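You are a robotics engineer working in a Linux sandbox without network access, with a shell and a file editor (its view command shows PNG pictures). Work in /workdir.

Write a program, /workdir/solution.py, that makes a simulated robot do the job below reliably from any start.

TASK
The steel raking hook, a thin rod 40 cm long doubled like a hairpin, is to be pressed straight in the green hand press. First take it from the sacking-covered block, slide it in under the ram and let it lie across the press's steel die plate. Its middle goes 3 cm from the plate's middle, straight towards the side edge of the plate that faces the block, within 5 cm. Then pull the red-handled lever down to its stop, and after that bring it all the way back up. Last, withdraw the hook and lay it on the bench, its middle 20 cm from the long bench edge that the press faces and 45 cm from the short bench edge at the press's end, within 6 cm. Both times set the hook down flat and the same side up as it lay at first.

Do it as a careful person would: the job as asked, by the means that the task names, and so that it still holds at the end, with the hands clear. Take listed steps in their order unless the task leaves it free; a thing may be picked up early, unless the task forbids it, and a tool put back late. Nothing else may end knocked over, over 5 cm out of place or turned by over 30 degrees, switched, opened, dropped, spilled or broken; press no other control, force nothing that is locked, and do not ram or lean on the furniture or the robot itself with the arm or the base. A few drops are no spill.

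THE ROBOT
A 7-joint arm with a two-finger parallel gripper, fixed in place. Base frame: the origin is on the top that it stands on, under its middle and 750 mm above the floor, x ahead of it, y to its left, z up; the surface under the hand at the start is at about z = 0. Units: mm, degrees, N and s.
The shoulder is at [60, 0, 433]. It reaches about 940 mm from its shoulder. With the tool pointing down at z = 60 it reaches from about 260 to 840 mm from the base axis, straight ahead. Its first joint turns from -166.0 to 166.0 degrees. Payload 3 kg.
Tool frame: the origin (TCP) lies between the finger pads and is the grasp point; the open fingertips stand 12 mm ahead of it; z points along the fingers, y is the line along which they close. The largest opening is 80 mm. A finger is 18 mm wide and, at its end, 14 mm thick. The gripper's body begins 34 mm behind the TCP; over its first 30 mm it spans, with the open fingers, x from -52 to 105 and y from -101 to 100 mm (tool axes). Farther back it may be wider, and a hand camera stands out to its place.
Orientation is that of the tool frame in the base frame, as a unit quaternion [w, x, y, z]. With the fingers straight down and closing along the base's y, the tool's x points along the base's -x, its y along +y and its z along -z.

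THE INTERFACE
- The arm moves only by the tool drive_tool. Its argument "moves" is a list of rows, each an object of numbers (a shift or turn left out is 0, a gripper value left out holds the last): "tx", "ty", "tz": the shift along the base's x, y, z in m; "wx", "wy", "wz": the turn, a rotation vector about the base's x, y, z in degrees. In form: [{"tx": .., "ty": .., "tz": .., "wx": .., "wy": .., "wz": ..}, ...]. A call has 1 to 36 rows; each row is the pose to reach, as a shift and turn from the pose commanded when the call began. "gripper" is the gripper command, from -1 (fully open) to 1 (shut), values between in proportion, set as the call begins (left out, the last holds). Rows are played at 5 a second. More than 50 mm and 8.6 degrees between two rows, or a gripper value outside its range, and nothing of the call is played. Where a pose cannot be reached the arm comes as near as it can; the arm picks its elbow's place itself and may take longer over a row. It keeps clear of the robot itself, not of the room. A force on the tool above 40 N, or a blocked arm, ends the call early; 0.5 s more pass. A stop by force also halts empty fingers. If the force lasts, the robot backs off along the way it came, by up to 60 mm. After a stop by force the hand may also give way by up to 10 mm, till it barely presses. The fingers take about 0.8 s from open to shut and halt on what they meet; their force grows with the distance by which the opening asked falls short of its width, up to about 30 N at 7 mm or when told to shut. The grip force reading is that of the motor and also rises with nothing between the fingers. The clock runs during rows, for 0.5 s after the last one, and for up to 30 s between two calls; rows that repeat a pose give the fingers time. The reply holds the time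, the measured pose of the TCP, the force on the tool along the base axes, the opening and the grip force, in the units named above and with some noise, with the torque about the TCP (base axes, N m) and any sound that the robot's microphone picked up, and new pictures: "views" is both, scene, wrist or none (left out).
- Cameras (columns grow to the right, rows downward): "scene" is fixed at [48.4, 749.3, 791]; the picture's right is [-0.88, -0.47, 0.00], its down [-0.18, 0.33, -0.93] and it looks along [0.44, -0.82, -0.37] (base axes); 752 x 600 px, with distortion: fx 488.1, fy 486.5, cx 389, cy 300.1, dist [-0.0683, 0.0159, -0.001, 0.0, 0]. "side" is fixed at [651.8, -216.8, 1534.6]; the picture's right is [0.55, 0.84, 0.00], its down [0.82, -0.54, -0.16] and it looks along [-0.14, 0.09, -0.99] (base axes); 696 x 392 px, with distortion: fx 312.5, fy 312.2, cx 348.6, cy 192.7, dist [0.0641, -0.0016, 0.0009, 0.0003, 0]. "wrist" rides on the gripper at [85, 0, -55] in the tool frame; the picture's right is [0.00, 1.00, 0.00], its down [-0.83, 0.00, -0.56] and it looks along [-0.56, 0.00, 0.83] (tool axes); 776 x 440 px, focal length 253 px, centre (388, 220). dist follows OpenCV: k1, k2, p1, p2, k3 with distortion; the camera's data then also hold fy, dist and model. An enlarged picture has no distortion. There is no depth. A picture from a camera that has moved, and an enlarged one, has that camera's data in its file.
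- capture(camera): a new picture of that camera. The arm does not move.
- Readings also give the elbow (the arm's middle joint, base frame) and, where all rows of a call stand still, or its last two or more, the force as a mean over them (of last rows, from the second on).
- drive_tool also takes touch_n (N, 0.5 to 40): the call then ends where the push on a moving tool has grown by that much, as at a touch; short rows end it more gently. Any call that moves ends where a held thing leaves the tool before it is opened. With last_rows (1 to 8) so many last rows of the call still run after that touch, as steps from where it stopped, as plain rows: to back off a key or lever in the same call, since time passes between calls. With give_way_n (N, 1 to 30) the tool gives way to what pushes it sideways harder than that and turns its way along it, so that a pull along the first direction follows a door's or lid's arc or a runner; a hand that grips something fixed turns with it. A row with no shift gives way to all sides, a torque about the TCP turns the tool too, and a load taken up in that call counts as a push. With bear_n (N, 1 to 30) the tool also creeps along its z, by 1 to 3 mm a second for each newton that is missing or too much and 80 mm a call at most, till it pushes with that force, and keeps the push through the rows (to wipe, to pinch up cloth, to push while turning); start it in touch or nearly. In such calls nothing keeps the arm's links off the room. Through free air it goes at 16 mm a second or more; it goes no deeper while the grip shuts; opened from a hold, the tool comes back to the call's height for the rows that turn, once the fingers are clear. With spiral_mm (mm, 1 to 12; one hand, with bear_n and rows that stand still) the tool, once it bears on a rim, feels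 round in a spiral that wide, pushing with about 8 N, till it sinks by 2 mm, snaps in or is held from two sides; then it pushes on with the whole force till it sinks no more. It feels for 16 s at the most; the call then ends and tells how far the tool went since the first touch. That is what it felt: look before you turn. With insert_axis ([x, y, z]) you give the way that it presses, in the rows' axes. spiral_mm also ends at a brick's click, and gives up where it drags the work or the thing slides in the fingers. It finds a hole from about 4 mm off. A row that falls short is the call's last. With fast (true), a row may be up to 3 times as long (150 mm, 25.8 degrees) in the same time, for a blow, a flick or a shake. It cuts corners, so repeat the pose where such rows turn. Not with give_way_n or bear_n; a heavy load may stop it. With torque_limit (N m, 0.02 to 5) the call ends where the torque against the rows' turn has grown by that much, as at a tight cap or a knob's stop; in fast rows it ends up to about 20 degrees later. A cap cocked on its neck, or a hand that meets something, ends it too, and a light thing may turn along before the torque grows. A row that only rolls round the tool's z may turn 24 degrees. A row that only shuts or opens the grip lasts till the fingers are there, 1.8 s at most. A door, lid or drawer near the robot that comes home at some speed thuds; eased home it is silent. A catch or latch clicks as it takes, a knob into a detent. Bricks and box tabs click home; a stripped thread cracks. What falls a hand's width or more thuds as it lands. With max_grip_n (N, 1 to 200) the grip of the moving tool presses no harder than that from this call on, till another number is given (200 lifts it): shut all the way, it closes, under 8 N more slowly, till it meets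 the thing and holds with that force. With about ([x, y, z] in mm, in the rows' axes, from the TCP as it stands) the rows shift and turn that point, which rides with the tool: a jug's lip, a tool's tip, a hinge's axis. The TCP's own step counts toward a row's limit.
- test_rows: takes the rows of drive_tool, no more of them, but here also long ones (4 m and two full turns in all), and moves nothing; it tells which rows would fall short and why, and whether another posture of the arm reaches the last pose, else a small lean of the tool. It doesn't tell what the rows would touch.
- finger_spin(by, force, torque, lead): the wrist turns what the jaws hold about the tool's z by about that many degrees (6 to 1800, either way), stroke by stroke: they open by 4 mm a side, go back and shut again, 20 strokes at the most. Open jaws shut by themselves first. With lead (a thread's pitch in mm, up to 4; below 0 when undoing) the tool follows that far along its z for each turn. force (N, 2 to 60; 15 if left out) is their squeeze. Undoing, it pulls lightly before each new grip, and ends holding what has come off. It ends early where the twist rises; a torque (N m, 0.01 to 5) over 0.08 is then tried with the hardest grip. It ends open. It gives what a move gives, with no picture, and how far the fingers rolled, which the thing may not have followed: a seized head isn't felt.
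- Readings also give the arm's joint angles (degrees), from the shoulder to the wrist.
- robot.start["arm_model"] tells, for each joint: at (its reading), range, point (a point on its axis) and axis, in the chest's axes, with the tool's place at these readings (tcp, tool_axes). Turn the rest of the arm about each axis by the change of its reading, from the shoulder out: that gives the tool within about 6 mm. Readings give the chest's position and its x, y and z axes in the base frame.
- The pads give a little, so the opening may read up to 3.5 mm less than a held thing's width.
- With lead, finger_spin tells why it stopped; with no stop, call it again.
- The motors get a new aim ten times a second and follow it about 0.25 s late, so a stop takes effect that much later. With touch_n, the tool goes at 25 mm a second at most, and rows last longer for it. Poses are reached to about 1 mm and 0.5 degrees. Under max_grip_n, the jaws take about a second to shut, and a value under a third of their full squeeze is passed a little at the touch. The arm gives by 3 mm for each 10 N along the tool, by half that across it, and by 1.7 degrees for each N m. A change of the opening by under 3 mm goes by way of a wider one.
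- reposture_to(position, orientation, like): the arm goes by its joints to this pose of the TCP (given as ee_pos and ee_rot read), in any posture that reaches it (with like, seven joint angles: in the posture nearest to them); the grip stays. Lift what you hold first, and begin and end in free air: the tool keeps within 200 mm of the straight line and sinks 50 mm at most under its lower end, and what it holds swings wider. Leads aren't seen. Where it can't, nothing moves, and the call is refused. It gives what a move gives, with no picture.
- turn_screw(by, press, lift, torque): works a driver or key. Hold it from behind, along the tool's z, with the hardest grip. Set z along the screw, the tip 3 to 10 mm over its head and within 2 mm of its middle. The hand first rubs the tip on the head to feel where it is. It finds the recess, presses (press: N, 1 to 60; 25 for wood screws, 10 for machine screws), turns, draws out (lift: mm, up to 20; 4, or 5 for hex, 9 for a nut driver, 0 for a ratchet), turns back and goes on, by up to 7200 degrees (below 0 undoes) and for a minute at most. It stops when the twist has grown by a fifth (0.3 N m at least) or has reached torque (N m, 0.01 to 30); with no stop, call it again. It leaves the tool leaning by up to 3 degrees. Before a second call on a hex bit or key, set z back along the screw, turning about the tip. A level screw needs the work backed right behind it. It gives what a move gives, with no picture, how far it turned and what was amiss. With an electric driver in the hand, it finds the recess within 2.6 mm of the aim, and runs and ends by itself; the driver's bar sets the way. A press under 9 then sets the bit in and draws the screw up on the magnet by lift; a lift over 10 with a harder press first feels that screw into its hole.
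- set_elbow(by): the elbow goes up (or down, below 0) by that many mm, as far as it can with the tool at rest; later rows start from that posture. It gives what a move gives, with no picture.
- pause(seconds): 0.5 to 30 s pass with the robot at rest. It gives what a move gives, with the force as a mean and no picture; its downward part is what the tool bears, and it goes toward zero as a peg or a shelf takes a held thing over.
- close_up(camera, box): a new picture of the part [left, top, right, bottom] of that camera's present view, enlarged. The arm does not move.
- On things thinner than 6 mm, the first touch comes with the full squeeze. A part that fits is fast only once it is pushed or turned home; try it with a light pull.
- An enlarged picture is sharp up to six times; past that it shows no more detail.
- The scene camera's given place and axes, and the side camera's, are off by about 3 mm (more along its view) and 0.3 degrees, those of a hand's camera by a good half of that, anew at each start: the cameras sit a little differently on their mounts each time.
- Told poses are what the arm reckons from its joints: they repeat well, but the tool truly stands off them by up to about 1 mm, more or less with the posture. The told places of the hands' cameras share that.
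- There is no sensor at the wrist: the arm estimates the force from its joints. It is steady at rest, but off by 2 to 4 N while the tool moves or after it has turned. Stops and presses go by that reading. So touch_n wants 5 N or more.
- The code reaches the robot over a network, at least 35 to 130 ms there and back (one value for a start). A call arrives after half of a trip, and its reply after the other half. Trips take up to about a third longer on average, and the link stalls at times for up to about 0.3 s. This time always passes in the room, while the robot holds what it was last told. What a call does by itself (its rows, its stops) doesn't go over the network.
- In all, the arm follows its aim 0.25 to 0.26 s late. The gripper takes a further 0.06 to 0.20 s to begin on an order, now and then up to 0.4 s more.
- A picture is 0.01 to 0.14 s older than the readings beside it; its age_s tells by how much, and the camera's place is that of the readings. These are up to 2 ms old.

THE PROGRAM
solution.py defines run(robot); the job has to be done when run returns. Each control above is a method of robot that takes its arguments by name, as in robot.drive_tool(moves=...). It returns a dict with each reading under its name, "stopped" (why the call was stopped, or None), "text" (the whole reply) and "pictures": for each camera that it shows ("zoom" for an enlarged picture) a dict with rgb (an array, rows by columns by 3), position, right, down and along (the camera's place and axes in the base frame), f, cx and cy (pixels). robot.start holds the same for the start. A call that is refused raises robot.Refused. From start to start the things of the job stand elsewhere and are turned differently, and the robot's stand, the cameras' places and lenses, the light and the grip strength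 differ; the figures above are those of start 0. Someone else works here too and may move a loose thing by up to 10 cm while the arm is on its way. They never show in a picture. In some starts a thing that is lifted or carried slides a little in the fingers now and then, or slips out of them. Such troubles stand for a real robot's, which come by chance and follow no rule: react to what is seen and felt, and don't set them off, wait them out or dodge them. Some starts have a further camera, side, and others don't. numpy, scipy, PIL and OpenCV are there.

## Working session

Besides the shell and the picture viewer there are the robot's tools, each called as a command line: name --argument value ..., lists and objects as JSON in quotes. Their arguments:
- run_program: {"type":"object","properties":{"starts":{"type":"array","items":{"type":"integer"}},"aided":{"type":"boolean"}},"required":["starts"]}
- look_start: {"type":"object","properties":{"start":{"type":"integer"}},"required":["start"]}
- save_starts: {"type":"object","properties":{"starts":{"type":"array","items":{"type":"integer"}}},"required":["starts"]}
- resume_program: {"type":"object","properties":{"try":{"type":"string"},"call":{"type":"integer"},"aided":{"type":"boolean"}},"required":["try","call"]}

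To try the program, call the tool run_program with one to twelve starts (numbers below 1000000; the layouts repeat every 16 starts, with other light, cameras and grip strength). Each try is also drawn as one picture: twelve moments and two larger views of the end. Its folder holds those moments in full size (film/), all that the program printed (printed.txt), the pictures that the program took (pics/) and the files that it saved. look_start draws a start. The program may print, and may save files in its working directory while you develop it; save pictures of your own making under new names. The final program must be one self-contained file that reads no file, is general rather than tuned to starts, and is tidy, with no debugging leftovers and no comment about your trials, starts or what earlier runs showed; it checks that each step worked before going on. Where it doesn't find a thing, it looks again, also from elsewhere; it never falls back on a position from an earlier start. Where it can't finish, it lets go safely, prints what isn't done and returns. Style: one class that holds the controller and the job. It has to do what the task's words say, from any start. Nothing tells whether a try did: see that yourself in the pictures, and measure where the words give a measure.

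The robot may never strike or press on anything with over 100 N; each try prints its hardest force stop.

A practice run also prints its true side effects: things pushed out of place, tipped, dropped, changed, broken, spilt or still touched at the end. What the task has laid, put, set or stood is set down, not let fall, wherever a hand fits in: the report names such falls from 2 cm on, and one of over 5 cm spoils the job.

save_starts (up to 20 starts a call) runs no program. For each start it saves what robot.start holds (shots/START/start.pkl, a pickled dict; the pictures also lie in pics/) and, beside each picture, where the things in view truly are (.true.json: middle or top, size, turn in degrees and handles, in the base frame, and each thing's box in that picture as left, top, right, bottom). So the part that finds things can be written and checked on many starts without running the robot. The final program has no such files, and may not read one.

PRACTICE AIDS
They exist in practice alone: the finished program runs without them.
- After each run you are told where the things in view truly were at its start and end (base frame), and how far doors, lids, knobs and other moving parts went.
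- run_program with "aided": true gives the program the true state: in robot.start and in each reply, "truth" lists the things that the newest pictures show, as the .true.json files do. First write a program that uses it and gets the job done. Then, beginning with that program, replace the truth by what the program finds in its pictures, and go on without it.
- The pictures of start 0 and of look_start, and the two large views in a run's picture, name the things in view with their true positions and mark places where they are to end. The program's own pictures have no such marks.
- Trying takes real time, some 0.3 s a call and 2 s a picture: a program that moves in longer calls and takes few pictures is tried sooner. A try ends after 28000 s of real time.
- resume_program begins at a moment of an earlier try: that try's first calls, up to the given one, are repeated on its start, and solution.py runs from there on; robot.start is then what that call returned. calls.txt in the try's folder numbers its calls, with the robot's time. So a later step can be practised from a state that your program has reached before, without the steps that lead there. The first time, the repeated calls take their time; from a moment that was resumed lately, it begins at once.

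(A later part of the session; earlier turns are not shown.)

run_program --starts '[32,33,34,35,36,37,38,39,40,41,42,43]' --aided true

```text
start 32: the program ran to its end; ended at 179 s after 108 calls; force stops 0; side effects: none; picture: runs/031_start32/film.png
truly, at the start (base frame, mm): raking hook middle [532.0, 199.0, 188.0], turned -24.0 degrees; press die top [799.0, -247.0, 62.0], turned -45.0 degrees; press lever middle [929.0, -211.0, 456.0], turned to -0.0 degrees (shut 0.0, open 85.0); bench's press end top [516.0, -474.0, 0.0], turned -45.0 degrees
truly, at the end (base frame, mm): raking hook middle [784.0, -224.0, 65.0], turned -44.0 degrees; press die top [799.0, -247.0, 62.0], turned -45.0 degrees; press lever middle [929.0, -211.0, 456.0], turned to -0.0 degrees (shut 0.0, open 85.0); bench's press end top [516.0, -474.0, 0.0], turned -45.0 degrees; press ram middle [799.0, -247.0, 281.0], slid to -0.0 (shut 0.0, open 86.0)
truly, parts that move: press lever turns from 0 (shut) to 85 (open) degrees: -0 at the start, -0 to -0 on the way, -0 at the end; press ram slides from 0 (shut) to 86 (open) mm: -0 at the start, -0 to -0 on the way, -0 at the end; hinge's free leaf turns from 178 (shut) to 0 (open) degrees: -0 at the start, -0 to -0 on the way, -0 at the end; hinge's free leaf turns from 178 (shut) to 0 (open) degrees: -0 at the start, -0 to -0 on the way, -0 at the end; hinge's free leaf turns from 178 (shut) to 0 (open) degrees: -0 at the start, -0 to -0 on the way, -0 at the end
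fault w1
DROP at [-388.9  121.5  155.1   -0.9   -3.    -0.3]
load_press: left the tool
hook lies across the die plate, 3 mm from its place
not confirmed: which side is up; the hook slipped from the fingers, and its sides look alike
done

start 33: the program ran to its end; ended at 309 s after 166 calls; force stops 0; side effects: rake was dropped, not set down; rake doesn't lie flat; picture: runs/031_start33/film.png
truly, at the start (base frame, mm): raking hook middle [585.0, 250.0, 188.0], turned -43.0 degrees; press die top [799.0, -247.0, 62.0], turned -45.0 degrees; press lever middle [929.0, -211.0, 456.0], turned to -0.0 degrees (shut 0.0, open 85.0); bench's press end top [516.0, -474.0, 0.0], turned -45.0 degrees
truly, at the end (base frame, mm): raking hook middle [539.0, 45.0, 6.0], turned -41.0 degrees; press die top [799.0, -247.0, 62.0], turned -45.0 degrees; press lever middle [929.0, -211.0, 456.0], turned to -0.0 degrees (shut 0.0, open 85.0); bench's press end top [516.0, -474.0, 0.0], turned -45.0 degrees; press ram middle [799.0, -247.0, 281.0], slid to -0.0 (shut 0.0, open 86.0); laid set's two-tab leaf middle [591.0, 395.0, 188.0], turned 53.0 degrees
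truly, parts that move: press lever turns from 0 (shut) to 85 (open) degrees: -0 at the start, -0 to -0 on the way, -0 at the end; press ram slides from 0 (shut) to 86 (open) mm: -0 at the start, -0 to -0 on the way, -0 at the end
fault p0.2
DROP at [-374.    62.8  156.6    0.1   -0.2    0.1]
load_press: left the tool
load_press: the fingers do not hold both legs of the hook
load_press: the fingers do not hold both legs of the hook
load_press: the fingers do not hold both legs of the hook
load_press: the fingers do not hold both legs of the hook
load_press: the fingers do not hold both legs of the hook
load_press: the fingers do not hold both legs of the hook
not confirmed: which side is up; the hook slipped from the fingers, and its sides look alike
not done: lay the hook across the die plate; pull the lever down and bring it back up; lay the hook on the bench

start 34: the program ran to its end; ended at 151 s after 82 calls; force stops 0; side effects: rake was dropped, not set down; picture: runs/031_start34/film.png
truly, at the start (base frame, mm): raking hook middle [498.0, 234.0, 188.0], turned -57.0 degrees; press die top [799.0, -247.0, 62.0], turned -45.0 degrees; press lever middle [929.0, -211.0, 456.0], turned to -0.0 degrees (shut 0.0, open 85.0); bench's press end top [516.0, -474.0, 0.0], turned -45.0 degrees
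truly, at the end (base frame, mm): raking hook middle [508.0, -16.0, 3.0], turned -63.0 degrees; press die top [799.0, -247.0, 62.0], turned -45.0 degrees; press lever middle [929.0, -211.0, 456.0], turned to -0.0 degrees (shut 0.0, open 85.0); bench's press end top [516.0, -474.0, 0.0], turned -45.0 degrees; laid set's two-tab leaf middle [591.0, 396.0, 188.0], turned 53.0 degrees; laid set's pin middle [575.0, 408.0, 189.0], turned 53.0 degrees; laid set's three-tab leaf middle [560.0, 420.0, 188.0], turned -127.0 degrees
truly, parts that move: press lever turns from 0 (shut) to 85 (open) degrees: -0 at the start, -0 to -0 on the way, -0 at the end; press ram slides from 0 (shut) to 86 (open) mm: -0 at the start, -0 to -0 on the way, -0 at the end
fault p0.35
DROP at [-360.5   19.7  155.7    0.2   -0.2   -0.4]
load_press: left the tool
load_press: the arm does not reach its goal
load_press: the arm does not reach its goal
load_press: the arm does not reach its goal
load_press: the arm does not reach its goal
load_press: the arm does not reach its goal
load_press: the arm does not reach its goal
not confirmed: which side is up; the hook slipped from the fingers, and its sides look alike
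not done: lay the hook across the die plate; pull the lever down and bring it back up; lay the hook on the bench

start 35: the program ran to its end; ended at 170 s after 87 calls; force stops 0; side effects: rake was dropped, not set down; picture: runs/031_start35/film.png
truly, at the start (base frame, mm): raking hook middle [523.0, 199.0, 188.0], turned -40.0 degrees; press die top [799.0, -247.0, 62.0], turned -45.0 degrees; press lever middle [929.0, -211.0, 456.0], turned to -0.0 degrees (shut 0.0, open 85.0); bench's press end top [516.0, -474.0, 0.0], turned -45.0 degrees
truly, at the end (base frame, mm): raking hook middle [540.0, -16.0, 3.0], turned -43.0 degrees; press die top [799.0, -247.0, 62.0], turned -45.0 degrees; press lever middle [929.0, -211.0, 456.0], turned to -0.0 degrees (shut 0.0, open 85.0); bench's press end top [516.0, -474.0, 0.0], turned -45.0 degrees
truly, parts that move: press lever turns from 0 (shut) to 85 (open) degrees: -0 at the start, -0 to -0 on the way, -0 at the end; press ram slides from 0 (shut) to 86 (open) mm: -0 at the start, -0 to -0 on the way, -0 at the end
fault p0.5
DROP at [-350.2  -25.1  157.2    0.3   -0.1    0.2]
load_press: left the tool
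load_press: the arm does not reach its goal
load_press: the arm does not reach its goal
load_press: the arm does not reach its goal
load_press: the arm does not reach its goal
load_press: the arm does not reach its goal
load_press: the arm does not reach its goal
not confirmed: which side is up; the hook slipped from the fingers, and its sides look alike
not done: lay the hook across the die plate; pull the lever down and bring it back up; lay the hook on the bench

start 36: the program ran to its end; ended at 299 s after 133 calls; force stops 2, the hardest at 50 N; side effects: rake was dropped, not set down; picture: runs/031_start36/film.png
truly, at the start (base frame, mm): raking hook middle [457.0, 208.0, 188.0], turned -51.0 degrees; press die top [799.0, -247.0, 62.0], turned -45.0 degrees; press lever middle [929.0, -211.0, 456.0], turned to -0.0 degrees (shut 0.0, open 85.0); bench's press end top [516.0, -474.0, 0.0], turned -45.0 degrees
truly, at the end (base frame, mm): raking hook middle [345.0, 116.0, 3.0], turned -30.0 degrees; press die top [799.0, -247.0, 62.0], turned -45.0 degrees; press lever middle [929.0, -211.0, 456.0], turned to -0.0 degrees (shut 0.0, open 85.0); bench's press end top [516.0, -474.0, 0.0], turned -45.0 degrees; hinge pin middle [175.0, 366.0, 48.0], turned -23.0 degrees; hinge pin middle [140.0, 343.0, 42.0], turned -16.0 degrees; hinge pin middle [180.0, 368.0, 38.0], turned 25.0 degrees; hinge pin middle [160.0, 365.0, 43.0], turned 4.0 degrees; hinge pin middle [149.0, 370.0, 52.0], turned -13.0 degrees; hinge pin middle [174.0, 374.0, 38.0], turned 26.0 degrees; hinge pin middle [163.0, 383.0, 53.0], turned -20.0 degrees; hinge pin middle [151.0, 371.0, 43.0], turned 3.0 degrees; hinge pin middle [169.0, 384.0, 43.0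], turned 5.0 degrees; hinge pin middle [166.0, 379.0, 38.0], turned 27.0 degrees; hinge pin middle [175.0, 395.0, 42.0], turned 7.0 degrees; hinge pin middle [144.0, 385.0, 47.0], turned 130.0 degrees
truly, parts that move: press lever turns from 0 (shut) to 85 (open) degrees: -0 at the start, -0 to -0 on the way, -0 at the end; press ram slides from 0 (shut) to 86 (open) mm: -0 at the start, -0 to -0 on the way, -0 at the end
fault w2
load_press: the fingers do not hold both legs of the hook
load_press: the fingers do not hold both legs of the hook
load_press: the arm does not reach its goal
let_go: the arm does not reach its goal
load_press: the arm does not reach its goal
load_press: the arm does not reach its goal
load_press: stopped in row 7: the force on the tool changed by as much as was asked; the commanded pose now lies on the row's line, as far along as the tool got
let_go: the arm does not reach its goal
let_go: the arm does not reach its goal
let_go: the arm does not reach its goal
not done: lay the hook across the die plate; pull the lever down and bring it back up; lay the hook on the bench

start 37: the program ran to its end; ended at 187 s after 101 calls; force stops 0; side effects: none; picture: runs/031_start37/film.png
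truly, at the start (base frame, mm): raking hook middle [440.0, 235.0, 188.0], turned -49.0 degrees; press die top [799.0, -247.0, 62.0], turned -45.0 degrees; press lever middle [929.0, -211.0, 456.0], turned to -0.0 degrees (shut 0.0, open 85.0); bench's press end top [516.0, -474.0, 0.0], turned -45.0 degrees
truly, at the end (base frame, mm): raking hook middle [783.0, -223.0, 65.0], turned -44.0 degrees; press die top [799.0, -247.0, 62.0], turned -45.0 degrees; press lever middle [929.0, -211.0, 456.0], turned to -0.0 degrees (shut 0.0, open 85.0); bench's press end top [516.0, -474.0, 0.0], turned -45.0 degrees; press ram middle [799.0, -247.0, 281.0], slid to -0.0 (shut 0.0, open 86.0)
truly, parts that move: press lever turns from 0 (shut) to 85 (open) degrees: -0 at the start, -0 to -0 on the way, -0 at the end; press ram slides from 0 (shut) to 86 (open) mm: -0 at the start, -0 to -0 on the way, -0 at the end; hinge's free leaf turns from 178 (shut) to 0 (open) degrees: -0 at the start, -0 to -0 on the way, -0 at the end; hinge's free leaf turns from 178 (shut) to 0 (open) degrees: -0 at the start, -0 to -0 on the way, -0 at the end; hinge's free leaf turns from 178 (shut) to 0 (open) degrees: -0 at the start, -0 to -0 on the way, -0 at the end
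fault w3
DROP at [-144.6 -170.4   24.7   -0.    -5.4    0.1]
load_press: left the tool
hook lies across the die plate, 2 mm from its place
not confirmed: which side is up; the hook slipped from the fingers, and its sides look alike
done

start 38: the program ran to its end; ended at 177 s after 102 calls; force stops 0; side effects: none; picture: runs/031_start38/film.png
truly, at the start (base frame, mm): raking hook middle [503.0, 190.0, 188.0], turned -42.0 degrees; press die top [799.0, -247.0, 62.0], turned -45.0 degrees; press lever middle [929.0, -211.0, 456.0], turned to -0.0 degrees (shut 0.0, open 85.0); bench's press end top [516.0, -474.0, 0.0], turned -45.0 degrees
truly, at the end (base frame, mm): raking hook middle [783.0, -225.0, 65.0], turned -43.0 degrees; press die top [799.0, -247.0, 62.0], turned -45.0 degrees; press lever middle [929.0, -211.0, 456.0], turned to -0.0 degrees (shut 0.0, open 85.0); bench's press end top [516.0, -474.0, 0.0], turned -45.0 degrees; press ram middle [799.0, -247.0, 281.0], slid to -0.0 (shut 0.0, open 86.0)
truly, parts that move: press lever turns from 0 (shut) to 85 (open) degrees: -0 at the start, -0 to -0 on the way, -0 at the end; press ram slides from 0 (shut) to 86 (open) mm: -0 at the start, -0 to -0 on the way, -0 at the end; hinge's free leaf turns from 178 (shut) to 0 (open) degrees: -0 at the start, -0 to -0 on the way, -0 at the end; hinge's free leaf turns from 178 (shut) to 0 (open) degrees: -0 at the start, -0 to -0 on the way, -0 at the end; hinge's free leaf turns from 178 (shut) to 0 (open) degrees: -0 at the start, -0 to -0 on the way, -0 at the end
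fault w4
DROP at [-144.5    0.    24.1   -0.4   -6.2    0.2]
load_press: left the tool
hook lies across the die plate, 1 mm from its place
not confirmed: which side is up; the hook slipped from the fingers, and its sides look alike
done

start 39: the program ran to its end; ended at 173 s after 96 calls; force stops 0; side effects: none; picture: runs/031_start39/film.png
truly, at the start (base frame, mm): raking hook middle [503.0, 190.0, 188.0], turned -42.0 degrees; press die top [799.0, -247.0, 62.0], turned -45.0 degrees; press lever middle [929.0, -211.0, 456.0], turned to -0.0 degrees (shut 0.0, open 85.0); bench's press end top [516.0, -474.0, 0.0], turned -45.0 degrees
truly, at the end (base frame, mm): raking hook middle [783.0, -221.0, 65.0], turned -44.0 degrees; press die top [799.0, -247.0, 62.0], turned -45.0 degrees; press lever middle [929.0, -211.0, 456.0], turned to -0.0 degrees (shut 0.0, open 85.0); bench's press end top [516.0, -474.0, 0.0], turned -45.0 degrees; press ram middle [799.0, -247.0, 281.0], slid to -0.0 (shut 0.0, open 86.0)
truly, parts that move: press lever turns from 0 (shut) to 85 (open) degrees: -0 at the start, -0 to -0 on the way, -0 at the end; press ram slides from 0 (shut) to 86 (open) mm: -0 at the start, -0 to -0 on the way, -0 at the end; hinge's free leaf turns from 178 (shut) to 0 (open) degrees: -0 at the start, -0 to -0 on the way, -0 at the end; hinge's free leaf turns from 178 (shut) to 0 (open) degrees: -0 at the start, -0 to -0 on the way, -0 at the end
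fault m40,0,0
OFFSET m40,0,0
load_press: the hook's width shows that the fingers are off its middle
hook lies across the die plate, 2 mm from its place
done

start 40: the program ran to its end; ended at 309 s after 146 calls; force stops 0; side effects: none; picture: runs/031_start40/film.png
truly, at the start (base frame, mm): raking hook middle [479.0, 167.0, 188.0], turned -44.0 degrees; press die top [799.0, -247.0, 62.0], turned -45.0 degrees; press lever middle [929.0, -211.0, 456.0], turned to -0.0 degrees (shut 0.0, open 85.0); bench's press end top [516.0, -474.0, 0.0], turned -45.0 degrees
truly, at the end (base frame, mm): raking hook middle [550.0, -442.0, 3.0], turned -43.0 degrees; press die top [799.0, -247.0, 62.0], turned -45.0 degrees; press lever middle [929.0, -211.0, 456.0], turned to -0.0 degrees (shut 0.0, open 85.0); bench's press end top [516.0, -474.0, 0.0], turned -45.0 degrees; press ram middle [799.0, -247.0, 281.0], slid to 0.0 (shut 0.0, open 86.0)
truly, parts that move: press lever turns from 0 (shut) to 85 (open) degrees: -0 at the start, -0 to 81.7 on the way, -0 at the end; press ram slides from 0 (shut) to 86 (open) mm: -0 at the start, -0 to 82.7 on the way, 0 at the end; hinge's free leaf turns from 178 (shut) to 0 (open) degrees: -0 at the start, -0 to -0 on the way, -0 at the end
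fault w6
hook lies across the die plate, 1 mm from its place
lever pulled by 81 degrees and brought back up
DROP at [ -41.7 -317.3  -14.2    0.    -1.     0.2]
unload_press: left the tool
hook lies on the bench, 1 mm from its place
not confirmed: which side is up; the hook slipped from the fingers, and its sides look alike
done

start 41: the program ran to its end; ended at 177 s after 98 calls; force stops 0; side effects: none; picture: runs/031_start41/film.png
truly, at the start (base frame, mm): raking hook middle [580.0, 245.0, 188.0], turned -42.0 degrees; press die top [799.0, -247.0, 62.0], turned -45.0 degrees; press lever middle [929.0, -211.0, 456.0], turned to -0.0 degrees (shut 0.0, open 85.0); bench's press end top [516.0, -474.0, 0.0], turned -45.0 degrees
truly, at the end (base frame, mm): raking hook middle [781.0, -221.0, 65.0], turned -43.0 degrees; press die top [799.0, -247.0, 62.0], turned -45.0 degrees; press lever middle [929.0, -211.0, 456.0], turned to -0.0 degrees (shut 0.0, open 85.0); bench's press end top [516.0, -474.0, 0.0], turned -45.0 degrees; press ram middle [799.0, -247.0, 281.0], slid to -0.0 (shut 0.0, open 86.0)
truly, parts that move: press lever turns from 0 (shut) to 85 (open) degrees: -0 at the start, -0 to -0 on the way, -0 at the end; press ram slides from 0 (shut) to 86 (open) mm: -0 at the start, -0 to -0 on the way, -0 at the end
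fault m-40,0,0
OFFSET m-40,0,0
load_press: the hook's width shows that the fingers are off its middle
hook lies across the die plate, 2 mm from its place
done

start 42: the program ran to its end; ended at 158 s after 89 calls; force stops 0; side effects: none; picture: runs/031_start42/film.png
truly, at the start (base frame, mm): raking hook middle [534.0, 201.0, 188.0], turned -36.0 degrees; press die top [799.0, -247.0, 62.0], turned -45.0 degrees; press lever middle [929.0, -211.0, 456.0], turned to -0.0 degrees (shut 0.0, open 85.0); bench's press end top [516.0, -474.0, 0.0], turned -45.0 degrees
truly, at the end (base frame, mm): raking hook middle [783.0, -222.0, 65.0], turned -43.0 degrees; press die top [799.0, -247.0, 62.0], turned -45.0 degrees; press lever middle [929.0, -211.0, 456.0], turned to -0.0 degrees (shut 0.0, open 85.0); bench's press end top [516.0, -474.0, 0.0], turned -45.0 degrees; press ram middle [799.0, -247.0, 281.0], slid to -0.0 (shut 0.0, open 86.0)
truly, parts that move: press lever turns from 0 (shut) to 85 (open) degrees: -0 at the start, -0 to -0 on the way, -0 at the end; press ram slides from 0 (shut) to 86 (open) mm: -0 at the start, -0 to -0 on the way, -0 at the end; hinge's free leaf turns from 178 (shut) to 0 (open) degrees: -0 at the start, -0 to -0 on the way, -0 at the end; hinge's free leaf turns from 178 (shut) to 0 (open) degrees: -0 at the start, -0 to -0 on the way, -0 at the end; hinge's free leaf turns from 178 (shut) to 0 (open) degrees: -0 at the start, -0 to -0 on the way, -0 at the end
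fault m0,50,10
OFFSET m0,50,10
load_press: the hook has moved
hook lies across the die plate, 1 mm from its place
done

start 43: the program ran to its end; ended at 172 s after 96 calls; force stops 0; side effects: none; picture: runs/031_start43/film.png
truly, at the start (base frame, mm): raking hook middle [503.0, 190.0, 188.0], turned -42.0 degrees; press die top [799.0, -247.0, 62.0], turned -45.0 degrees; press lever middle [929.0, -211.0, 456.0], turned to -0.0 degrees (shut 0.0, open 85.0); bench's press end top [516.0, -474.0, 0.0], turned -45.0 degrees
truly, at the end (base frame, mm): raking hook middle [783.0, -225.0, 65.0], turned -43.0 degrees; press die top [799.0, -247.0, 62.0], turned -45.0 degrees; press lever middle [929.0, -211.0, 456.0], turned to -0.0 degrees (shut 0.0, open 85.0); bench's press end top [516.0, -474.0, 0.0], turned -45.0 degrees; press ram middle [799.0, -247.0, 281.0], slid to -0.0 (shut 0.0, open 86.0)
truly, parts that move: press lever turns from 0 (shut) to 85 (open) degrees: -0 at the start, -0 to -0 on the way, -0 at the end; press ram slides from 0 (shut) to 86 (open) mm: -0 at the start, -0 to -0 on the way, -0 at the end
fault s
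DROP at [-127.     0.3    3.4    0.3    0.2    0.3]
load_press: left the tool
hook lies across the die plate, 1 mm from its place
not confirmed: which side is up; the hook slipped from the fingers, and its sides look alike
done
```

```bash
cd /workdir; sed -n '/^find_hook/,$p' runs/031_start36/trace.txt | cut -c1-190 | head -110
```

```text
find_hook
   #15 drive 22.1 [517.9, -471.1, 539.9] gap 80.2 0.0 F [-0.6, 0.8, 0.0] el 704 [-23  20 -28  78  10  84   8]  
   #16 drive 26.1 [392.6, 135.3, 560.4] gap 80.2 0.0 F [1.0, 0.5, 0.8] el 736 [ 14 -37   6 134   4  82  -1]  
   v09 look
   spot_hook [450.9 206.2 186.7 -52.3   0.1   0.4] 1.0 ([457.0, 208.0, 188.0], -51.0, 0)
   #18 drive 32.3 [581.1, 161.4, 386.7] gap 80.2 0.2 F [2.2, -0.3, 1.8] el 746 [  27    2  -10  123    0   55 -124]  
   v10 look
   spot_hook [ 7.7  2.   1.3 -0.3  0.1 -0.3] 0.97 ([457.0, 208.0, 188.0], -51.0, 0)
   #20 drive 39.8 [327.4, 246.7, 387.7] gap 80.2 0.0 F [-1.1, 0.9, -0.8] el 743 [ 22 -32  20 155  13  56  71]  
   v11 look
   spot_hook [-8.8 -0.1 -2.6  0.5 -0.   0.2] 1.0 ([457.0, 208.0, 188.0], -51.0, 0)
   merge_hook [451.6 207.8 186.4 -52.4  -0.6  -1.7] 0.97 ([457.0, 208.0, 188.0], -51.0, 0)
fetch
slide_to_ledge
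find_block_corner
block_front
   #22 drive 45.2 [714.3, 51.5, 235.1] gap 0.0 34.9 F [0.5, 4.4, 1.4] el 656 [  2  32   3 103  -2  45  50]  
   #23 repos 46.4 [714.5, 51.8, 235.1] gap 0.0 34.8 F [-0.9, 3.8, 0.2] el 654 [ -8  33  14 103 -11  45  56]  
   #24 drive 49.0 [713.6, 51.1, 184.6] gap 0.0 34.7 F [-0.2, -1.1, 0.8] el 631 [ -7  38  13 102 -12  40  57]  
   #25 drive 56.9 [649.7, 113.8, 184.4] gap 0.0 35.0 F [1.1, -3.2, 0.1] el 662 [ -3  31  13 116 -12  34  64]  
   #26 drive 59.0 [642.2, 122.8, 184.7] gap 0.0 34.5 F [1.4, 0.3, -0.1] el 666 [ -2  30  14 117 -12  34  65] stopped in row 7: the force on the tool changed by as much a 
   #27 drive 60.1 [642.1, 122.7, 184.6] gap 0.0 34.6 F [0.3, 0.1, -0.3] el 665 [ -2  30  14 117 -12  34  65] stopped in row 2: the force on the tool changed by as much a 
   #28 drive 61.0 [647.5, 117.0, 184.2] gap 0.0 35.5 F [0.2, 1.1, -0.1] el 663 [ -2  31  13 116 -12  34  64]  
   #29 drive 62.0 [647.4, 117.1, 244.4] gap 0.0 35.2 F [-1.6, 0.5, -1.7] el 690 [ -3  24  15 117  -9  40  62]  
   corner [-380.3   49.1]
take
   #30 drive 64.1 [450.0, 210.3, 264.9] gap 60.4 0.0 F [0.0, 1.3, 0.2] el 749 [  6   0  22 147  -2  35  82]  
   #31 drive 65.5 [449.6, 210.5, 316.4] gap 60.4 0.1 F [-0.7, 0.5, -1.2] el 756 [  7  -8  22 145   3  44  78]  
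   #32 drive 68.2 [450.2, 210.6, 264.6] gap 60.4 0.1 F [0.4, 1.1, 1.4] el 750 [  6   0  22 147  -1  34  82]  
   v12 look
   #34 drive 71.2 [450.4, 210.9, 213.3] gap 60.4 0.1 F [-2.5, 1.5, 0.0] el 735 [  7   8  20 147  -8  28  87]  
   #35 drive 73.4 [450.8, 210.7, 198.9] gap 60.0 0.1 F [0.9, 0.6, 0.9] el 729 [  8  11  20 147 -11  25  89] stopped in row 8: the force on the tool changed by as much a 
   #36 drive 74.6 [451.1, 210.9, 198.8] gap 60.0 0.1 F [-0.1, -0.7, 2.1] el 729 [  8  11  19 147 -11  25  89] stopped in row 3: the force on the tool changed by as much a 
   #37 drive 75.5 [450.8, 210.9, 200.0] gap 60.4 0.1 F [0.5, -0.7, 0.1] el 729 [  8  11  20 147 -11  26  89]  
   #38 drive 78.3 [451.3, 211.1, 202.4] gap 0.0 34.0 F [0.6, -1.0, 5.2] el 730 [  7  10  20 147 -10  26  88]  
let_go
   #39 drive 81.0 [451.1, 211.1, 202.5] gap 59.7 0.0 F [1.2, -0.5, -1.3] el 730 [  8  10  20 147 -10  26  88]  
   #40 drive 82.2 [450.6, 210.5, 263.4] gap 59.7 0.1 F [0.4, -0.7, 0.2] el 749 [  7   0  22 147  -2  35  82]  
find_hook
   #41 drive 83.6 [450.3, 210.9, 391.3] gap 59.7 0.2 F [1.6, -0.9, 0.0] el 758 [  8 -15  20 140   5  56  77]  
   #42 drive 90.1 [582.2, 163.0, 390.8] gap 59.7 0.0 F [3.1, -6.3, 1.6] el 745 [  12    2    5  122    0   56 -124]  
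   v13 look
   spot_hook [  6.8 -12.3  -3.1  -0.1   0.2  -0.1] 0.94 ([447.0, 201.0, 188.0], -51.0, 0)
   #44 drive 97.8 [318.2, 240.2, 388.5] gap 59.7 0.1 F [1.6, -0.7, 0.1] el 725 [  9 -38  33 155  23  60  62]  
   v14 look
   spot_hook [-7.1  0.1 -3.7  0.2  0.5  0.5] 1.0 ([447.0, 201.0, 188.0], -51.0, 0)
   merge_hook [442.  200.4 186.7 -52.6  -0.5  -3.1] 0.91 ([447.0, 201.0, 188.0], -51.0, 0)
fetch
slide_to_ledge
take
   #46 drive 101.4 [440.0, 203.5, 265.6] gap 59.7 0.0 F [0.3, -2.0, 0.4] el 751 [-10  -2  39 148   0  36  81]  
   #47 repos 103.2 [439.9, 203.7, 265.2] gap 59.7 0.1 F [0.9, -1.3, 0.6] el 751 [  7  -2  22 148  -1  36  82]  
   #48 drive 104.7 [440.1, 202.7, 315.8] gap 59.7 0.1 F [1.8, 1.0, -1.1] el 757 [  8  -9  21 146   3  45  79]  
   #49 drive 107.4 [441.0, 203.4, 265.8] gap 59.7 0.1 F [-0.8, -1.9, 1.8] el 751 [  7  -2  22 148  -1  37  82]  
   v15 look
   #51 drive 110.3 [441.3, 203.6, 213.4] gap 59.7 0.1 F [-0.3, -0.6, -0.1] el 737 [  7   7  20 148  -8  28  87]  
   #52 drive 112.5 [441.4, 204.1, 199.7] gap 59.7 0.1 F [-1.0, 0.8, 1.3] el 732 [  8   9  19 148 -10  26  88] stopped in row 8: the force on the tool changed by as much a 
   #53 drive 113.6 [441.4, 204.1, 199.7] gap 59.7 0.4 F [0.2, 0.5, 0.4] el 732 [  8   9  19 148 -10  26  88] stopped in row 2: the force on the tool changed by as much a 
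   #54 drive 114.4 [441.4, 204.0, 200.8] gap 59.7 0.1 F [0.2, 0.0, -0.6] el 732 [  8   9  19 148 -10  26  88]  
   #55 drive 117.2 [441.6, 204.3, 202.3] gap 0.0 34.9 F [-0.8, 0.3, 5.1] el 733 [  8   9  20 148  -9  27  88]  
let_go
   #56 drive 119.9 [441.2, 204.2, 202.2] gap 60.4 0.0 F [-0.4, 0.1, -0.6] el 733 [  8   9  20 148  -9  27  88]  ['heard: thud']
   #57 drive 121.0 [441.0, 203.6, 265.4] gap 60.4 0.1 F [0.2, -0.5, -1.9] el 751 [  7  -2  21 148  -1  37  82]  
find_hook
   #58 drive 122.4 [440.6, 203.6, 392.3] gap 60.4 0.1 F [0.8, -1.0, -2.2] el 758 [  8 -17  20 141   5  58  77]  
   #59 drive 128.9 [573.2, 155.8, 391.7] gap 60.4 0.1 F [1.9, -3.8, -1.2] el 748 [  15    1    2  124    0   56 -124]  
   v16 look
   spot_hook [-117.7  -64.8   38.    12.2    0.    -0.5] 0.45 ([361.0, 133.0, 5.0], -30.0, 179)
   #61 drive 136.5 [313.1, 247.1, 391.0] gap 60.4 0.0 F [1.1, 0.4, -2.4] el 725 [ 10 -38  33 155  22  60  64]  
   v17 look
   spot_hook [  32.2  -59.7  -31.9 -158.9   -0.    -0.4] 0.4 ([361.0, 133.0, 5.0], -30.0, 179)
   #63 drive 139.4 [234.6, 187.4, 391.8] gap 60.4 0.1 F [0.7, 0.0, -0.8] el 657 [ 24 -60  23 169  22  70  45]  
   v18 look
   spot_hook [-157.4 -179.8  -71.4   24.1    0.1   -0.1] 0.82 ([361.0, 133.0, 5.0], -30.0, 179)
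   #65 drive 148.1 [394.1, 325.9, 328.7] gap 60.4 0.0 F [3.0, -3.8, -0.7] el 755 [  55   -5  -10  141   -1   44 -142]  
   v19 look
   spot_hook [37.8 99.6 23.4 -9.6  0.2  0.1] 0.6 ([361.0, 133.0, 5.0], -30.0, 179)
   merge_hook [302.7 168.8  29.7 -29.3 -10.    4. ] 0.2 ([361.0, 133.0, 5.0], -30.0, 179)
   #67 drive 150.6 [394.0, 326.0, 346.5] gap 60.4 0.1 F [2.0, -4.1, -1.1] el 757 [  54   -7  -10  140   -1   47 -142]  
   #68 drive 158.1 [192.7, 356.2, 346.0] gap 60.4 0.2 F [1.3, -1.4, -1.7] el 747 [ 38 -26  32 155  19  48  93]  
   v20 look
   spot_hook [-82.3 -57.8 -59.4   1.3  -0.    0.1] 0.54 ([361.0, 133.0, 5.0], -30.0, 179)
   #70 drive 160.9 [146.4, 297.6, 345.2] gap 60.4 0.0 F [2.3, -0.1, -1.4] el 720 [ 50 -41  27 166  22  53  82]  
   v21 look
   spot_hook [-11.9 -84.7 -64.7   9.7  -0.4   0. ] 0.54 ([361.0, 133.0, 5.0], -30.0, 179)
   #72 drive 168.6 [421.2, 272.4, 345.9] gap 60.4 0.0 F [3.7, -4.9, -1.3] el 757 [  62  -10  -25  143   -6   47 -114]  
   v22 look
   spot_hook [-15.3 -28.5 -15.    0.4  -0.1   0.1] 0.57 ([361.0, 133.0, 5.0], -30.0, 179)
   merge_hook [232.  235.7  44.3 -37.5   0.7 -26.7] 0.34 ([361.0, 133.0, 5.0], -30.0, 179)
   #74 drive 171.5 [420.5, 272.2, 541.3] gap 60.4 0.2 F [4.4, -4.6, -0.6] el 755 [  62  -22  -21  123   -8   77 -112]  
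   #75 drive 176.4 [325.1, 147.7, 559.0] gap 60.4 0.1 F [1.8, -2.8, 0.9] el 710 [ 30 -47   0 140   0  86   5]  
   v23 look
   spot_hook [361.5 137.7   3.7 -27.9   0.2   0.3] 0.91 ([361.0, 133.0, 5.0], -30.0, 179)
   #77 drive 181.4 [294.1, 258.3, 246.7] gap 60.4 0.0 F [1.5, 0.1, 0.9] el 756 [ 16 -15  37 165  19  28  76]  
   v24 look
   spot_hook [ 0.1  2.1  0.4 -0.6  0.1 -0.1] 0.89 ([361.0, 133.0, 5.0], -30.0, 179)
   #79 drive 184.5 [269.2, 175.5, 246.9] gap 60.4 0.1 F [1.5, -2.6, -0.4] el 674 [ -7 -47  66 174  62  49  22]  
let_go
   #80 drive 186.1 [278.4, 202.8, 247.2] gap 60.4 0.0 F [2.3, -1.4, -0.7] el 682 [-11 -43  70 170  61  47  30]  
   #81 drive 187.8 [287.9, 230.0, 247.2] gap 60.4 0.1 F [1.5, -1.4, -1.9] el 685 [-15 -41  75 165  60  47  39]  
   #82 drive 189.5 [297.1, 257.3, 247.0] gap 60.4 0.0 F [1.0, -1.4, -1.4] el 684 [-20 -40  79 160  60  47  48]  
   #83 drive 190.3 [306.1, 284.7, 266.9] gap 60.4 0.2 F [0.3, -1.6, -1.3] el 680 [-22 -42  79 156  56  50  58]  
let_go
   #84 drive 191.9 [315.3, 311.5, 266.7] gap 60.4 0.1 F [-0.5, -1.8, 0.1] el 676 [-27 -42  84 151  56  51  66]  
   #85 drive 193.6 [324.6, 338.7, 266.6] gap 60.4 0.1 F [0.0, -1.7, -0.7] el 669 [-32 -42  88 146  56  52  75]  
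   #86 drive 195.5 [334.1, 365.7, 266.2] gap 60.4 0.1 F [-0.5, -2.0, -0.2] el 659 [-37 -44  92 141  57  54  83]  
find_hook
   #87 drive 196.9 [343.0, 392.8, 392.4] gap 60.4 0.0 F [-0.6, -0.3, -2.4] el 665 [-31 -46  76 130  46  71  96]  
let_go
   #88 drive 198.6 [352.1, 419.8, 392.6] gap 60.4 0.0 F [-1.3, -0.2, -2.5] el 660 [-37 -47  80 125  47  72 104]  
```

View /workdir/runs/031_start36/film.png

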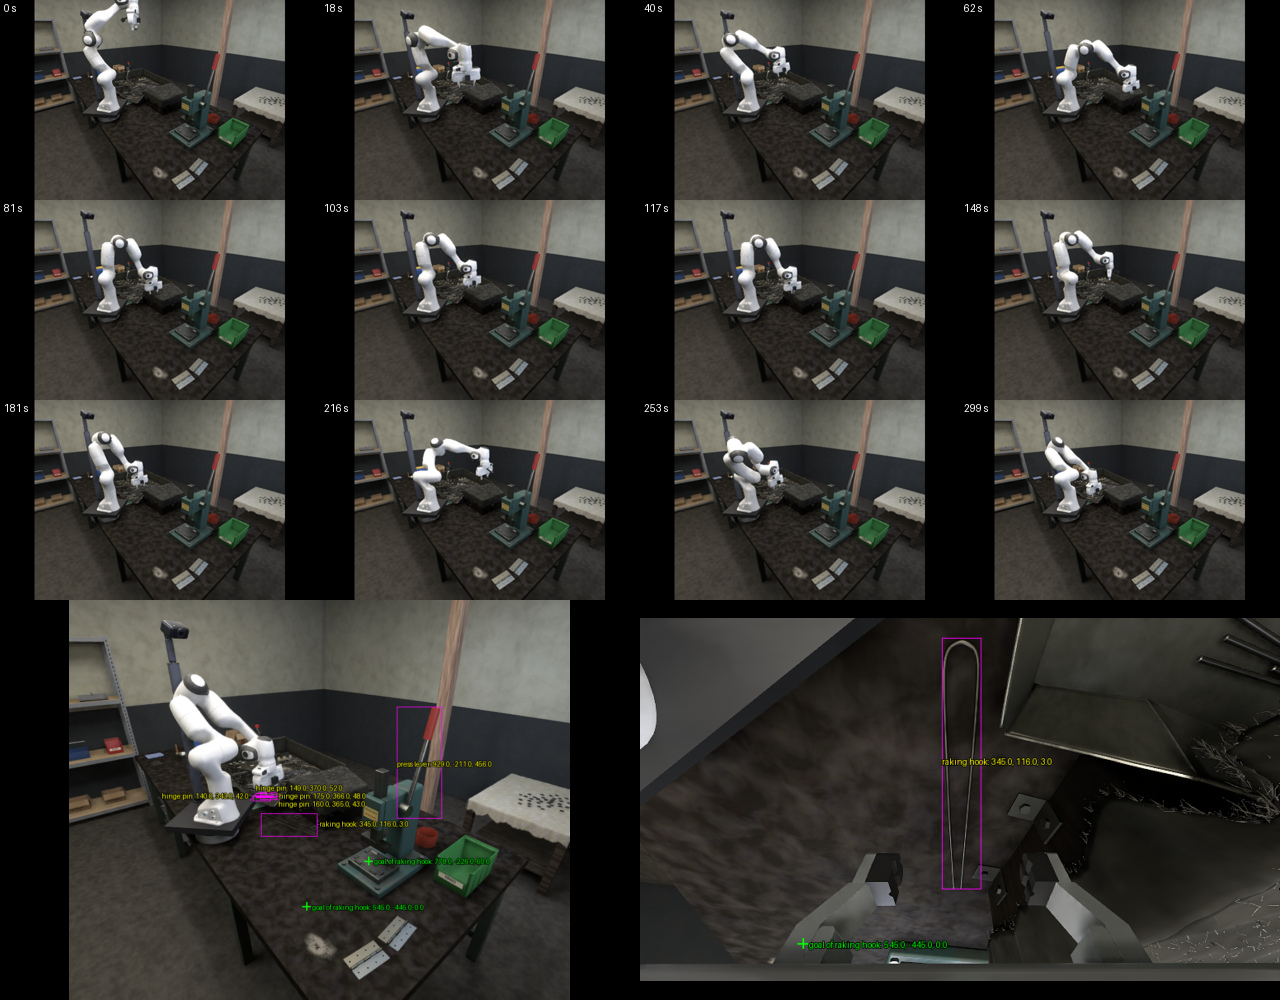

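```bash
cd /workdir; python - <<'EOF'
import glob,re,numpy as np
rows=[]
for d in sorted(glob.glob('runs/02[5-9]_*')+glob.glob('runs/031_*')):
    try: L=open(d+'/trace.txt').read().split('\n')
    except: continue
    m=next(l for l in L if 'merge_hook' in l)
    h=np.array(re.search(r'\[(.*?)\]',m).group(1).split(),float)
    i=L.index('take'); 
    seg=L[i:i+16]
    k=next(j for j,l in enumerate(seg) if l.strip().startswith('v'))
    zs=[(float(re.search(r', ([\d.]+)\] gap ([\d.]+)',l).group(1)),float(re.search(r'gap ([\d.]+)',l).group(1))) for l in seg[k+1:] if ' drive ' in l]
    j=next(j for j,(z,g) in enumerate(zs) if g<45)
    rows.append((int(d.split('start')[1])%16,d[5:],h[2],h[4],h[5],zs[j-2][0],zs[j-1][0],zs[j], m[m.rfind(','):]))
for r in sorted(rows): print(*r)
EOF
sed -n 76,82p runs/031_start36/calls.txt | cut -c1-400
```

```text
76 176.5 s capture
77 181.4 s drive_tool
78 181.5 s capture
79 184.5 s drive_tool
80 186.1 s drive_tool
81 187.8 s drive_tool
82 189.5 s drive_toolTraceback (most recent call last):
  File "<stdin>", line 12, in <module>
StopIteration
```

```bash
cd /workdir; for s in 34 35 33; do echo == $s; sed -n '/^DROP/,$p' runs/031_start$s/trace.txt | cut -c1-170 | head -42; done
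```

```text
== 34
DROP [-360.5   19.7  155.7    0.2   -0.2   -0.4]
   #49 drive 95.9 [571.1, 8.9, 218.5] gap 51.9 0.1 F [-0.1, -1.6, 2.6] el 717 [-10  15  10 135  -5  30  49]  ['heard: thud']
   #50 drive 97.9 [571.1, 8.9, 218.5] gap 0.0 32.2 F [-0.1, -1.6, 2.3] el 717 [-10  15  10 135  -5  30  49]  
let_go
   #51 drive 100.1 [571.1, 8.9, 218.5] gap 0.0 32.0 F [-0.9, -1.8, 1.9] el 717 [-10  15  10 135  -5  30  49]  
   #52 drive 102.3 [571.1, 8.9, 218.5] gap 59.8 0.0 F [-0.4, -2.0, 1.9] el 717 [-10  15  10 135  -5  30  49]  
   #53 drive 103.3 [571.0, 8.8, 266.6] gap 59.8 0.0 F [0.1, -2.6, -0.1] el 733 [-10   9  11 135  -2  36  48]  
find_hook
   #54 drive 104.7 [570.9, 8.8, 417.9] gap 59.8 0.1 F [0.0, -1.7, 2.5] el 755 [-10  -6  10 127   1  58  45]  
   #55 drive 106.3 [529.0, 155.7, 417.5] gap 59.8 0.1 F [0.8, -2.4, 0.6] el 757 [ -3  -9  20 130   4  58  74]  
   v14 look
   spot_hook [-186.2   27.7  -74.4  -20.3    0.     0.2] 0.7 ([508.0, -16.0, 3.0], -63.0, 0)
   #57 drive 110.2 [328.1, 242.9, 342.3] gap 59.8 0.0 F [2.0, -1.3, 0.7] el 741 [ 11 -30  33 158  21  49  77]  
   v15 look
   spot_hook [ 24.4 -39.7 -60.1  -0.   -0.5  -0.1] 0.69 ([508.0, -16.0, 3.0], -63.0, 0)
   merge_hook [432.4 133.8  20.8 -64.6  -2.3   4. ] 0.37 ([508.0, -16.0, 3.0], -63.0, 0)
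   #59 drive 114.8 [236.9, 185.9, 299.2] gap 59.8 0.0 F [-0.5, -2.4, 0.8] el 563 [ 95 -73 -63 174 -61  76 119]  
let_go
   #60 drive 116.4 [237.7, 186.3, 316.2] gap 59.8 0.2 F [-2.4, -0.5, 0.4] el 562 [ 95 -74 -59 173 -58  78 118]  
   #61 drive 118.0 [238.4, 186.6, 333.0] gap 59.8 0.0 F [-0.8, -0.9, -0.7] el 557 [ 96 -75 -56 171 -55  81 118]  
   #62 drive 119.6 [239.4, 187.1, 349.6] gap 59.8 0.1 F [-0.7, -3.5, 2.4] el 555 [ 97 -76 -54 170 -52  83 118]  
find_hook
   #63 drive 120.8 [240.1, 187.6, 434.4] gap 59.8 0.1 F [0.1, -1.9, -0.6] el 614 [ 88 -68 -34 162 -32  84 107]  
let_go
   #64 drive 122.4 [240.8, 187.8, 451.0] gap 59.8 0.1 F [-0.6, -0.2, 0.5] el 625 [ 86 -66 -31 160 -28  84 105]  
   #65 drive 124.0 [241.5, 188.4, 467.6] gap 59.8 0.0 F [-0.4, -2.8, 1.6] el 632 [ 84 -65 -28 157 -26  86 103]  
   #66 drive 125.6 [242.0, 189.0, 484.1] gap 59.8 0.1 F [0.4, -0.9, 1.6] el 635 [ 85 -64 -27 155 -24  87 103]  
find_hook
   #67 drive 128.0 [529.2, 155.7, 434.0] gap 59.8 0.0 F [0.3, -3.5, 0.8] el 724 [ 95 -29 -69 127 -29  67  99]  
let_go
   #68 drive 129.6 [529.7, 156.3, 450.7] gap 59.8 0.0 F [1.0, -3.3, 0.7] el 725 [ 94 -29 -67 125 -28  69  99]  
   #69 drive 131.2 [530.3, 156.6, 467.5] gap 59.8 0.0 F [1.4, -3.6, 1.4] el 726 [ 93 -29 -65 124 -28  72  98]  
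   #70 drive 132.8 [531.1, 156.8, 484.3] gap 59.8 0.1 F [1.0, -1.5, -0.2] el 725 [ 93 -30 -64 121 -28  74  99]  
find_hook
   #71 drive 134.0 [528.8, 156.0, 434.2] gap 59.8 0.0 F [-0.6, -1.2, -0.3] el 725 [ 94 -29 -69 127 -29  67  99]  
let_go
   #72 drive 135.6 [529.6, 156.6, 450.6] gap 59.8 0.1 F [1.0, -1.7, 1.7] el 726 [ 94 -29 -67 125 -28  69  99]  
   #73 drive 137.2 [530.2, 157.1, 467.4] gap 59.8 0.0 F [1.6, -1.5, 1.4] el 725 [ 94 -30 -66 124 -28  72  99]  
   #74 drive 138.9 [531.3, 157.9, 484.0] gap 59.8 0.1 F [-0.4, -1.7, 0.0] el 726 [ 93 -29 -64 122 -27  74  98]  
find_hook
   #75 drive 140.1 [529.4, 155.7, 434.2] gap 59.8 0.0 F [0.6, -1.8, 1.0] el 725 [ 94 -29 -69 127 -29  67  99]  
let_go
== 35
DROP [-350.2  -25.1  157.2    0.3   -0.1    0.2]
   #48 drive 86.2 [549.2, -31.3, 220.1] gap 51.3 0.1 F [3.3, -1.3, -0.2] el 722 [-36  14  30 139 -15  30  52]  ['heard: thud']
   #49 drive 88.3 [549.2, -31.2, 220.0] gap 0.0 28.2 F [3.0, -1.4, -0.4] el 722 [-36  14  30 139 -15  30  52]  
let_go
   #50 drive 90.5 [549.2, -31.2, 220.0] gap 0.0 27.6 F [3.2, -2.1, -0.1] el 722 [-36  14  30 139 -15  30  52]  
   #51 drive 92.7 [549.2, -31.2, 219.9] gap 59.5 0.1 F [3.1, -2.3, 0.5] el 722 [-36  14  30 139 -15  30  52]  
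   #52 drive 93.7 [549.5, -30.9, 267.2] gap 59.5 0.1 F [1.6, -4.2, -1.2] el 739 [-38   7  34 139  -6  36  46]  
find_hook
   #53 drive 95.0 [549.9, -31.6, 420.0] gap 59.5 0.0 F [1.6, -0.8, -1.0] el 756 [-40 -11  35 130   7  59  36]  
   #54 drive 96.6 [506.3, 116.0, 418.5] gap 59.5 0.1 F [0.0, -3.3, 1.4] el 751 [-32 -20  44 136  16  60  61]  
   v14 look
   spot_hook [-151.9   65.6   -7.1  179.6   -0.1    0.1] 0.64 ([540.0, -16.0, 3.0], -43.0, 0)
   #56 drive 104.7 [608.6, 106.9, 411.9] gap 59.5 0.1 F [5.6, -2.7, -1.9] el 744 [ -18    4   29  118   -2   60 -137]  
   v15 look
   spot_hook [-37.2  11.2 -60.3 179.9  -0.    1. ] 0.6 ([540.0, -16.0, 3.0], -43.0, 0)
   merge_hook [514.8  80.5 157.9 -47.4   6.6  10.6] 0.36 ([540.0, -16.0, 3.0], -43.0, 0)
   #58 drive 113.8 [294.7, 51.5, 351.6] gap 59.5 0.0 F [1.6, -1.7, -1.5] el 592 [ 50 -71 -43 174 -41  76  55]  
   v16 look
   spot_hook [-51.9 -93.7 -56.5   0.3  -0.5  -0.7] 0.63 ([540.0, -16.0, 3.0], -43.0, 0)
   merge_hook [404.5 108.1  13.6 -41.7   4.3   3.4] 0.11 ([540.0, -16.0, 3.0], -43.0, 0)
   #60 drive 121.5 [605.3, 126.9, 293.4] gap 59.5 0.1 F [5.6, -0.7, -2.9] el 539 [ 119  -70  -90  118  -72   80 -115]  
   v17 look
   spot_hook [124.2  61.7 -53.6   0.7   0.1   0.3] 0.54 ([540.0, -16.0, 3.0], -43.0, 0)
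   #62 drive 130.4 [308.9, 153.2, 293.5] gap 59.5 0.1 F [1.7, -3.6, 0.4] el 674 [ 76 -49 -56 170 -50  56 111]  
   v18 look
   spot_hook [ 29.9  31.5 -33.9   0.3  -0.2  -0.1] 0.69 ([540.0, -16.0, 3.0], -43.0, 0)
   merge_hook [466.1  46.4  11.5 -44.9  -1.7   6.4] 0.31 ([540.0, -16.0, 3.0], -43.0, 0)
   #64 drive 133.3 [299.2, 101.6, 293.0] gap 59.5 0.1 F [1.6, -3.9, -1.8] el 582 [ 71 -69 -63 174 -61  72  96]  
let_go
   #65 drive 134.9 [298.7, 102.4, 326.6] gap 59.5 0.1 F [2.4, -2.5, -2.9] el 571 [ 71 -73 -56 172 -54  77  95]  
   #66 drive 136.5 [298.8, 103.2, 359.8] gap 59.5 0.0 F [0.4, -3.2, -1.9] el 566 [ 72 -75 -51 169 -49  82  94]  
   #67 drive 138.1 [298.4, 103.5, 392.9] gap 59.5 0.2 F [2.1, -2.9, -1.0] el 565 [ 74 -76 -46 166 -44  86  94]  
find_hook
   #68 drive 139.1 [298.4, 103.8, 452.5] gap 59.5 0.1 F [2.4, -0.4, -0.6] el 574 [ 77 -76 -39 158 -37  92  94]  
let_go
   #69 drive 140.6 [298.2, 104.4, 486.1] gap 59.5 0.0 F [0.7, -3.0, -1.3] el 583 [ 78 -74 -35 154 -34  96  95]  
   #70 drive 142.2 [298.1, 105.6, 519.5] gap 59.5 0.2 F [2.6, -2.4, -1.3] el 595 [ 80 -72 -33 149 -31  99  95]  
   #71 drive 143.8 [298.5, 106.3, 552.5] gap 59.5 0.0 F [1.3, -1.8, -1.6] el 608 [ 81 -70 -30 143 -29 102  95]  
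find_hook
   #72 drive 145.8 [506.8, 115.8, 452.3] gap 59.5 0.1 F [0.2, -2.3, -0.6] el 687 [ 91 -44 -64 130 -39  76 105]  
let_go
   #73 drive 147.4 [507.0, 116.3, 485.6] gap 59.5 0.1 F [1.6, -1.1, 0.0] el 690 [ 91 -44 -61 126 -37  80 105]  
== 33
DROP [-374.    62.8  156.6    0.1   -0.2    0.1]
   #47 drive 84.8 [592.9, 47.4, 219.0] gap 51.7 0.0 F [0.5, -0.7, 0.3] el 705 [-20  20  24 130 -15  33  60]  ['heard: thud']
   #48 drive 86.7 [592.9, 47.4, 218.9] gap 0.0 20.7 F [0.6, -0.3, 0.5] el 705 [-20  20  24 130 -15  33  60]  
let_go
   #49 drive 88.9 [592.9, 47.4, 218.9] gap 0.0 21.0 F [0.5, -0.4, 0.6] el 705 [-20  20  24 130 -15  33  60]  
   #50 drive 91.0 [592.9, 47.4, 218.9] gap 60.3 0.0 F [0.4, -0.4, 0.4] el 705 [-20  20  24 130 -15  33  60]  
   #51 drive 92.0 [592.6, 48.1, 269.4] gap 60.3 0.1 F [0.5, -0.3, -0.1] el 724 [-22  13  27 130  -9  39  57]  
find_hook
   #52 drive 93.4 [592.6, 48.1, 419.2] gap 60.3 0.0 F [-0.4, 0.8, -0.1] el 751 [-22  -2  27 122   1  60  50]  
   #53 drive 94.9 [549.7, 194.2, 417.6] gap 60.3 0.0 F [1.0, -0.6, 2.3] el 753 [-14  -4  35 124   2  59  79]  
   v14 look
   spot_hook [177.   49.3 -16.7   0.4   0.2   0.3] 0.37 ([539.0, 45.0, 6.0], -41.0, 161)
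   #55 drive 98.1 [444.6, 86.9, 418.6] gap 60.3 0.2 F [2.7, 0.3, 0.7] el 747 [-12 -29  24 147  13  60  33]  
   v15 look
   spot_hook [-169.9  -28.7  -11.8  178.6   -0.1    0. ] 0.52 ([539.0, 45.0, 6.0], -41.0, 161)
   #57 drive 101.0 [363.4, 6.3, 418.9] gap 60.3 0.0 F [2.6, 0.1, 0.4] el 711 [ -9 -46  10 160   8  66   4]  
   v16 look
   spot_hook [-187.5 -107.8  -65.     4.9   -0.1   -0.6] 0.64 ([539.0, 45.0, 6.0], -41.0, 161)
   #59 drive 108.6 [580.1, 187.4, 352.4] gap 60.3 0.1 F [3.2, 1.2, 2.8] el 738 [  22    6   -2  123    0   51 -156]  
   v17 look
   spot_hook [-130.5   70.1   -0.9    1.6    0.    -0.1] 0.47 ([539.0, 45.0, 6.0], -41.0, 161)
   #61 drive 117.2 [281.5, 188.1, 352.9] gap 60.3 0.1 F [0.4, 0.6, -0.3] el 700 [ 14 -48  29 168  25  58  61]  
   v18 look
   spot_hook [ 13.1  47.8 -67.    0.2  -0.3  -0.2] 0.69 ([539.0, 45.0, 6.0], -41.0, 161)
   merge_hook [444.6 125.8  18.5 -40.9  -4.7  10.6] 0.31 ([539.0, 45.0, 6.0], -41.0, 161)
   #63 drive 121.5 [274.1, 158.6, 285.5] gap 60.3 0.1 F [1.0, 0.0, 0.4] el 620 [ 82 -61 -61 174 -59  64 102]  
   v19 look
   spot_hook [155.1   9.2 -68.    0.5   1.7   1.1] 1.0 ([539.0, 45.0, 6.0], -41.0, 161)
   merge_hook [541.4  48.4   9.8 -39.3   0.9  12.5] 0.97 ([539.0, 45.0, 6.0], -41.0, 161)
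drag_clear
take
   #65 drive 126.2 [648.2, -42.1, 264.9] gap 60.3 0.1 F [1.2, -0.7, 1.6] el 558 [ 102  -64 -100  118  -66   58   71]  
   #66 repos 131.3 [647.7, -42.5, 264.8] gap 60.3 0.0 F [0.9, -0.4, -0.5] el 696 [-49  24  44 123 -10  33  38]  
   #67 drive 133.5 [649.1, -41.4, 136.6] gap 60.3 0.0 F [0.8, -0.7, 0.8] el 628 [-38  40  30 120 -21  20  44]  
   #68 drive 136.1 [648.5, -42.1, 86.3] gap 60.3 0.0 F [0.0, 0.1, -0.2] el 596 [-34  47  25 117 -22  16  44]  
   v20 look
   #70 drive 138.8 [647.6, -42.3, 33.8] gap 60.3 0.1 F [0.2, 0.1, -0.5] el 559 [-30  54  21 114 -24  12  44]  
   #71 drive 140.7 [647.8, -42.6, 21.9] gap 60.3 0.1 F [0.3, 0.1, 0.8] el 549 [-30  55  20 112 -24  11  44] stopped in row 7: the force on the tool changed by as much a 
   #72 drive 141.8 [647.8, -42.7, 21.9] gap 60.3 0.1 F [-0.1, 0.4, 0.4] el 549 [-30  55  20 112 -24  11  44] stopped in row 3: the force on the tool changed by as much a 
   #73 drive 142.6 [647.6, -42.8, 24.8] gap 60.3 0.0 F [0.1, -0.1, -1.3] el 552 [-30  55  20 113 -24  11  44]  
   #74 drive 145.3 [647.7, -42.8, 24.7] gap 0.0 20.7 F [-0.4, 0.0, -1.1] el 552 [-30  55  20 113 -24  11  44]  
let_go
```

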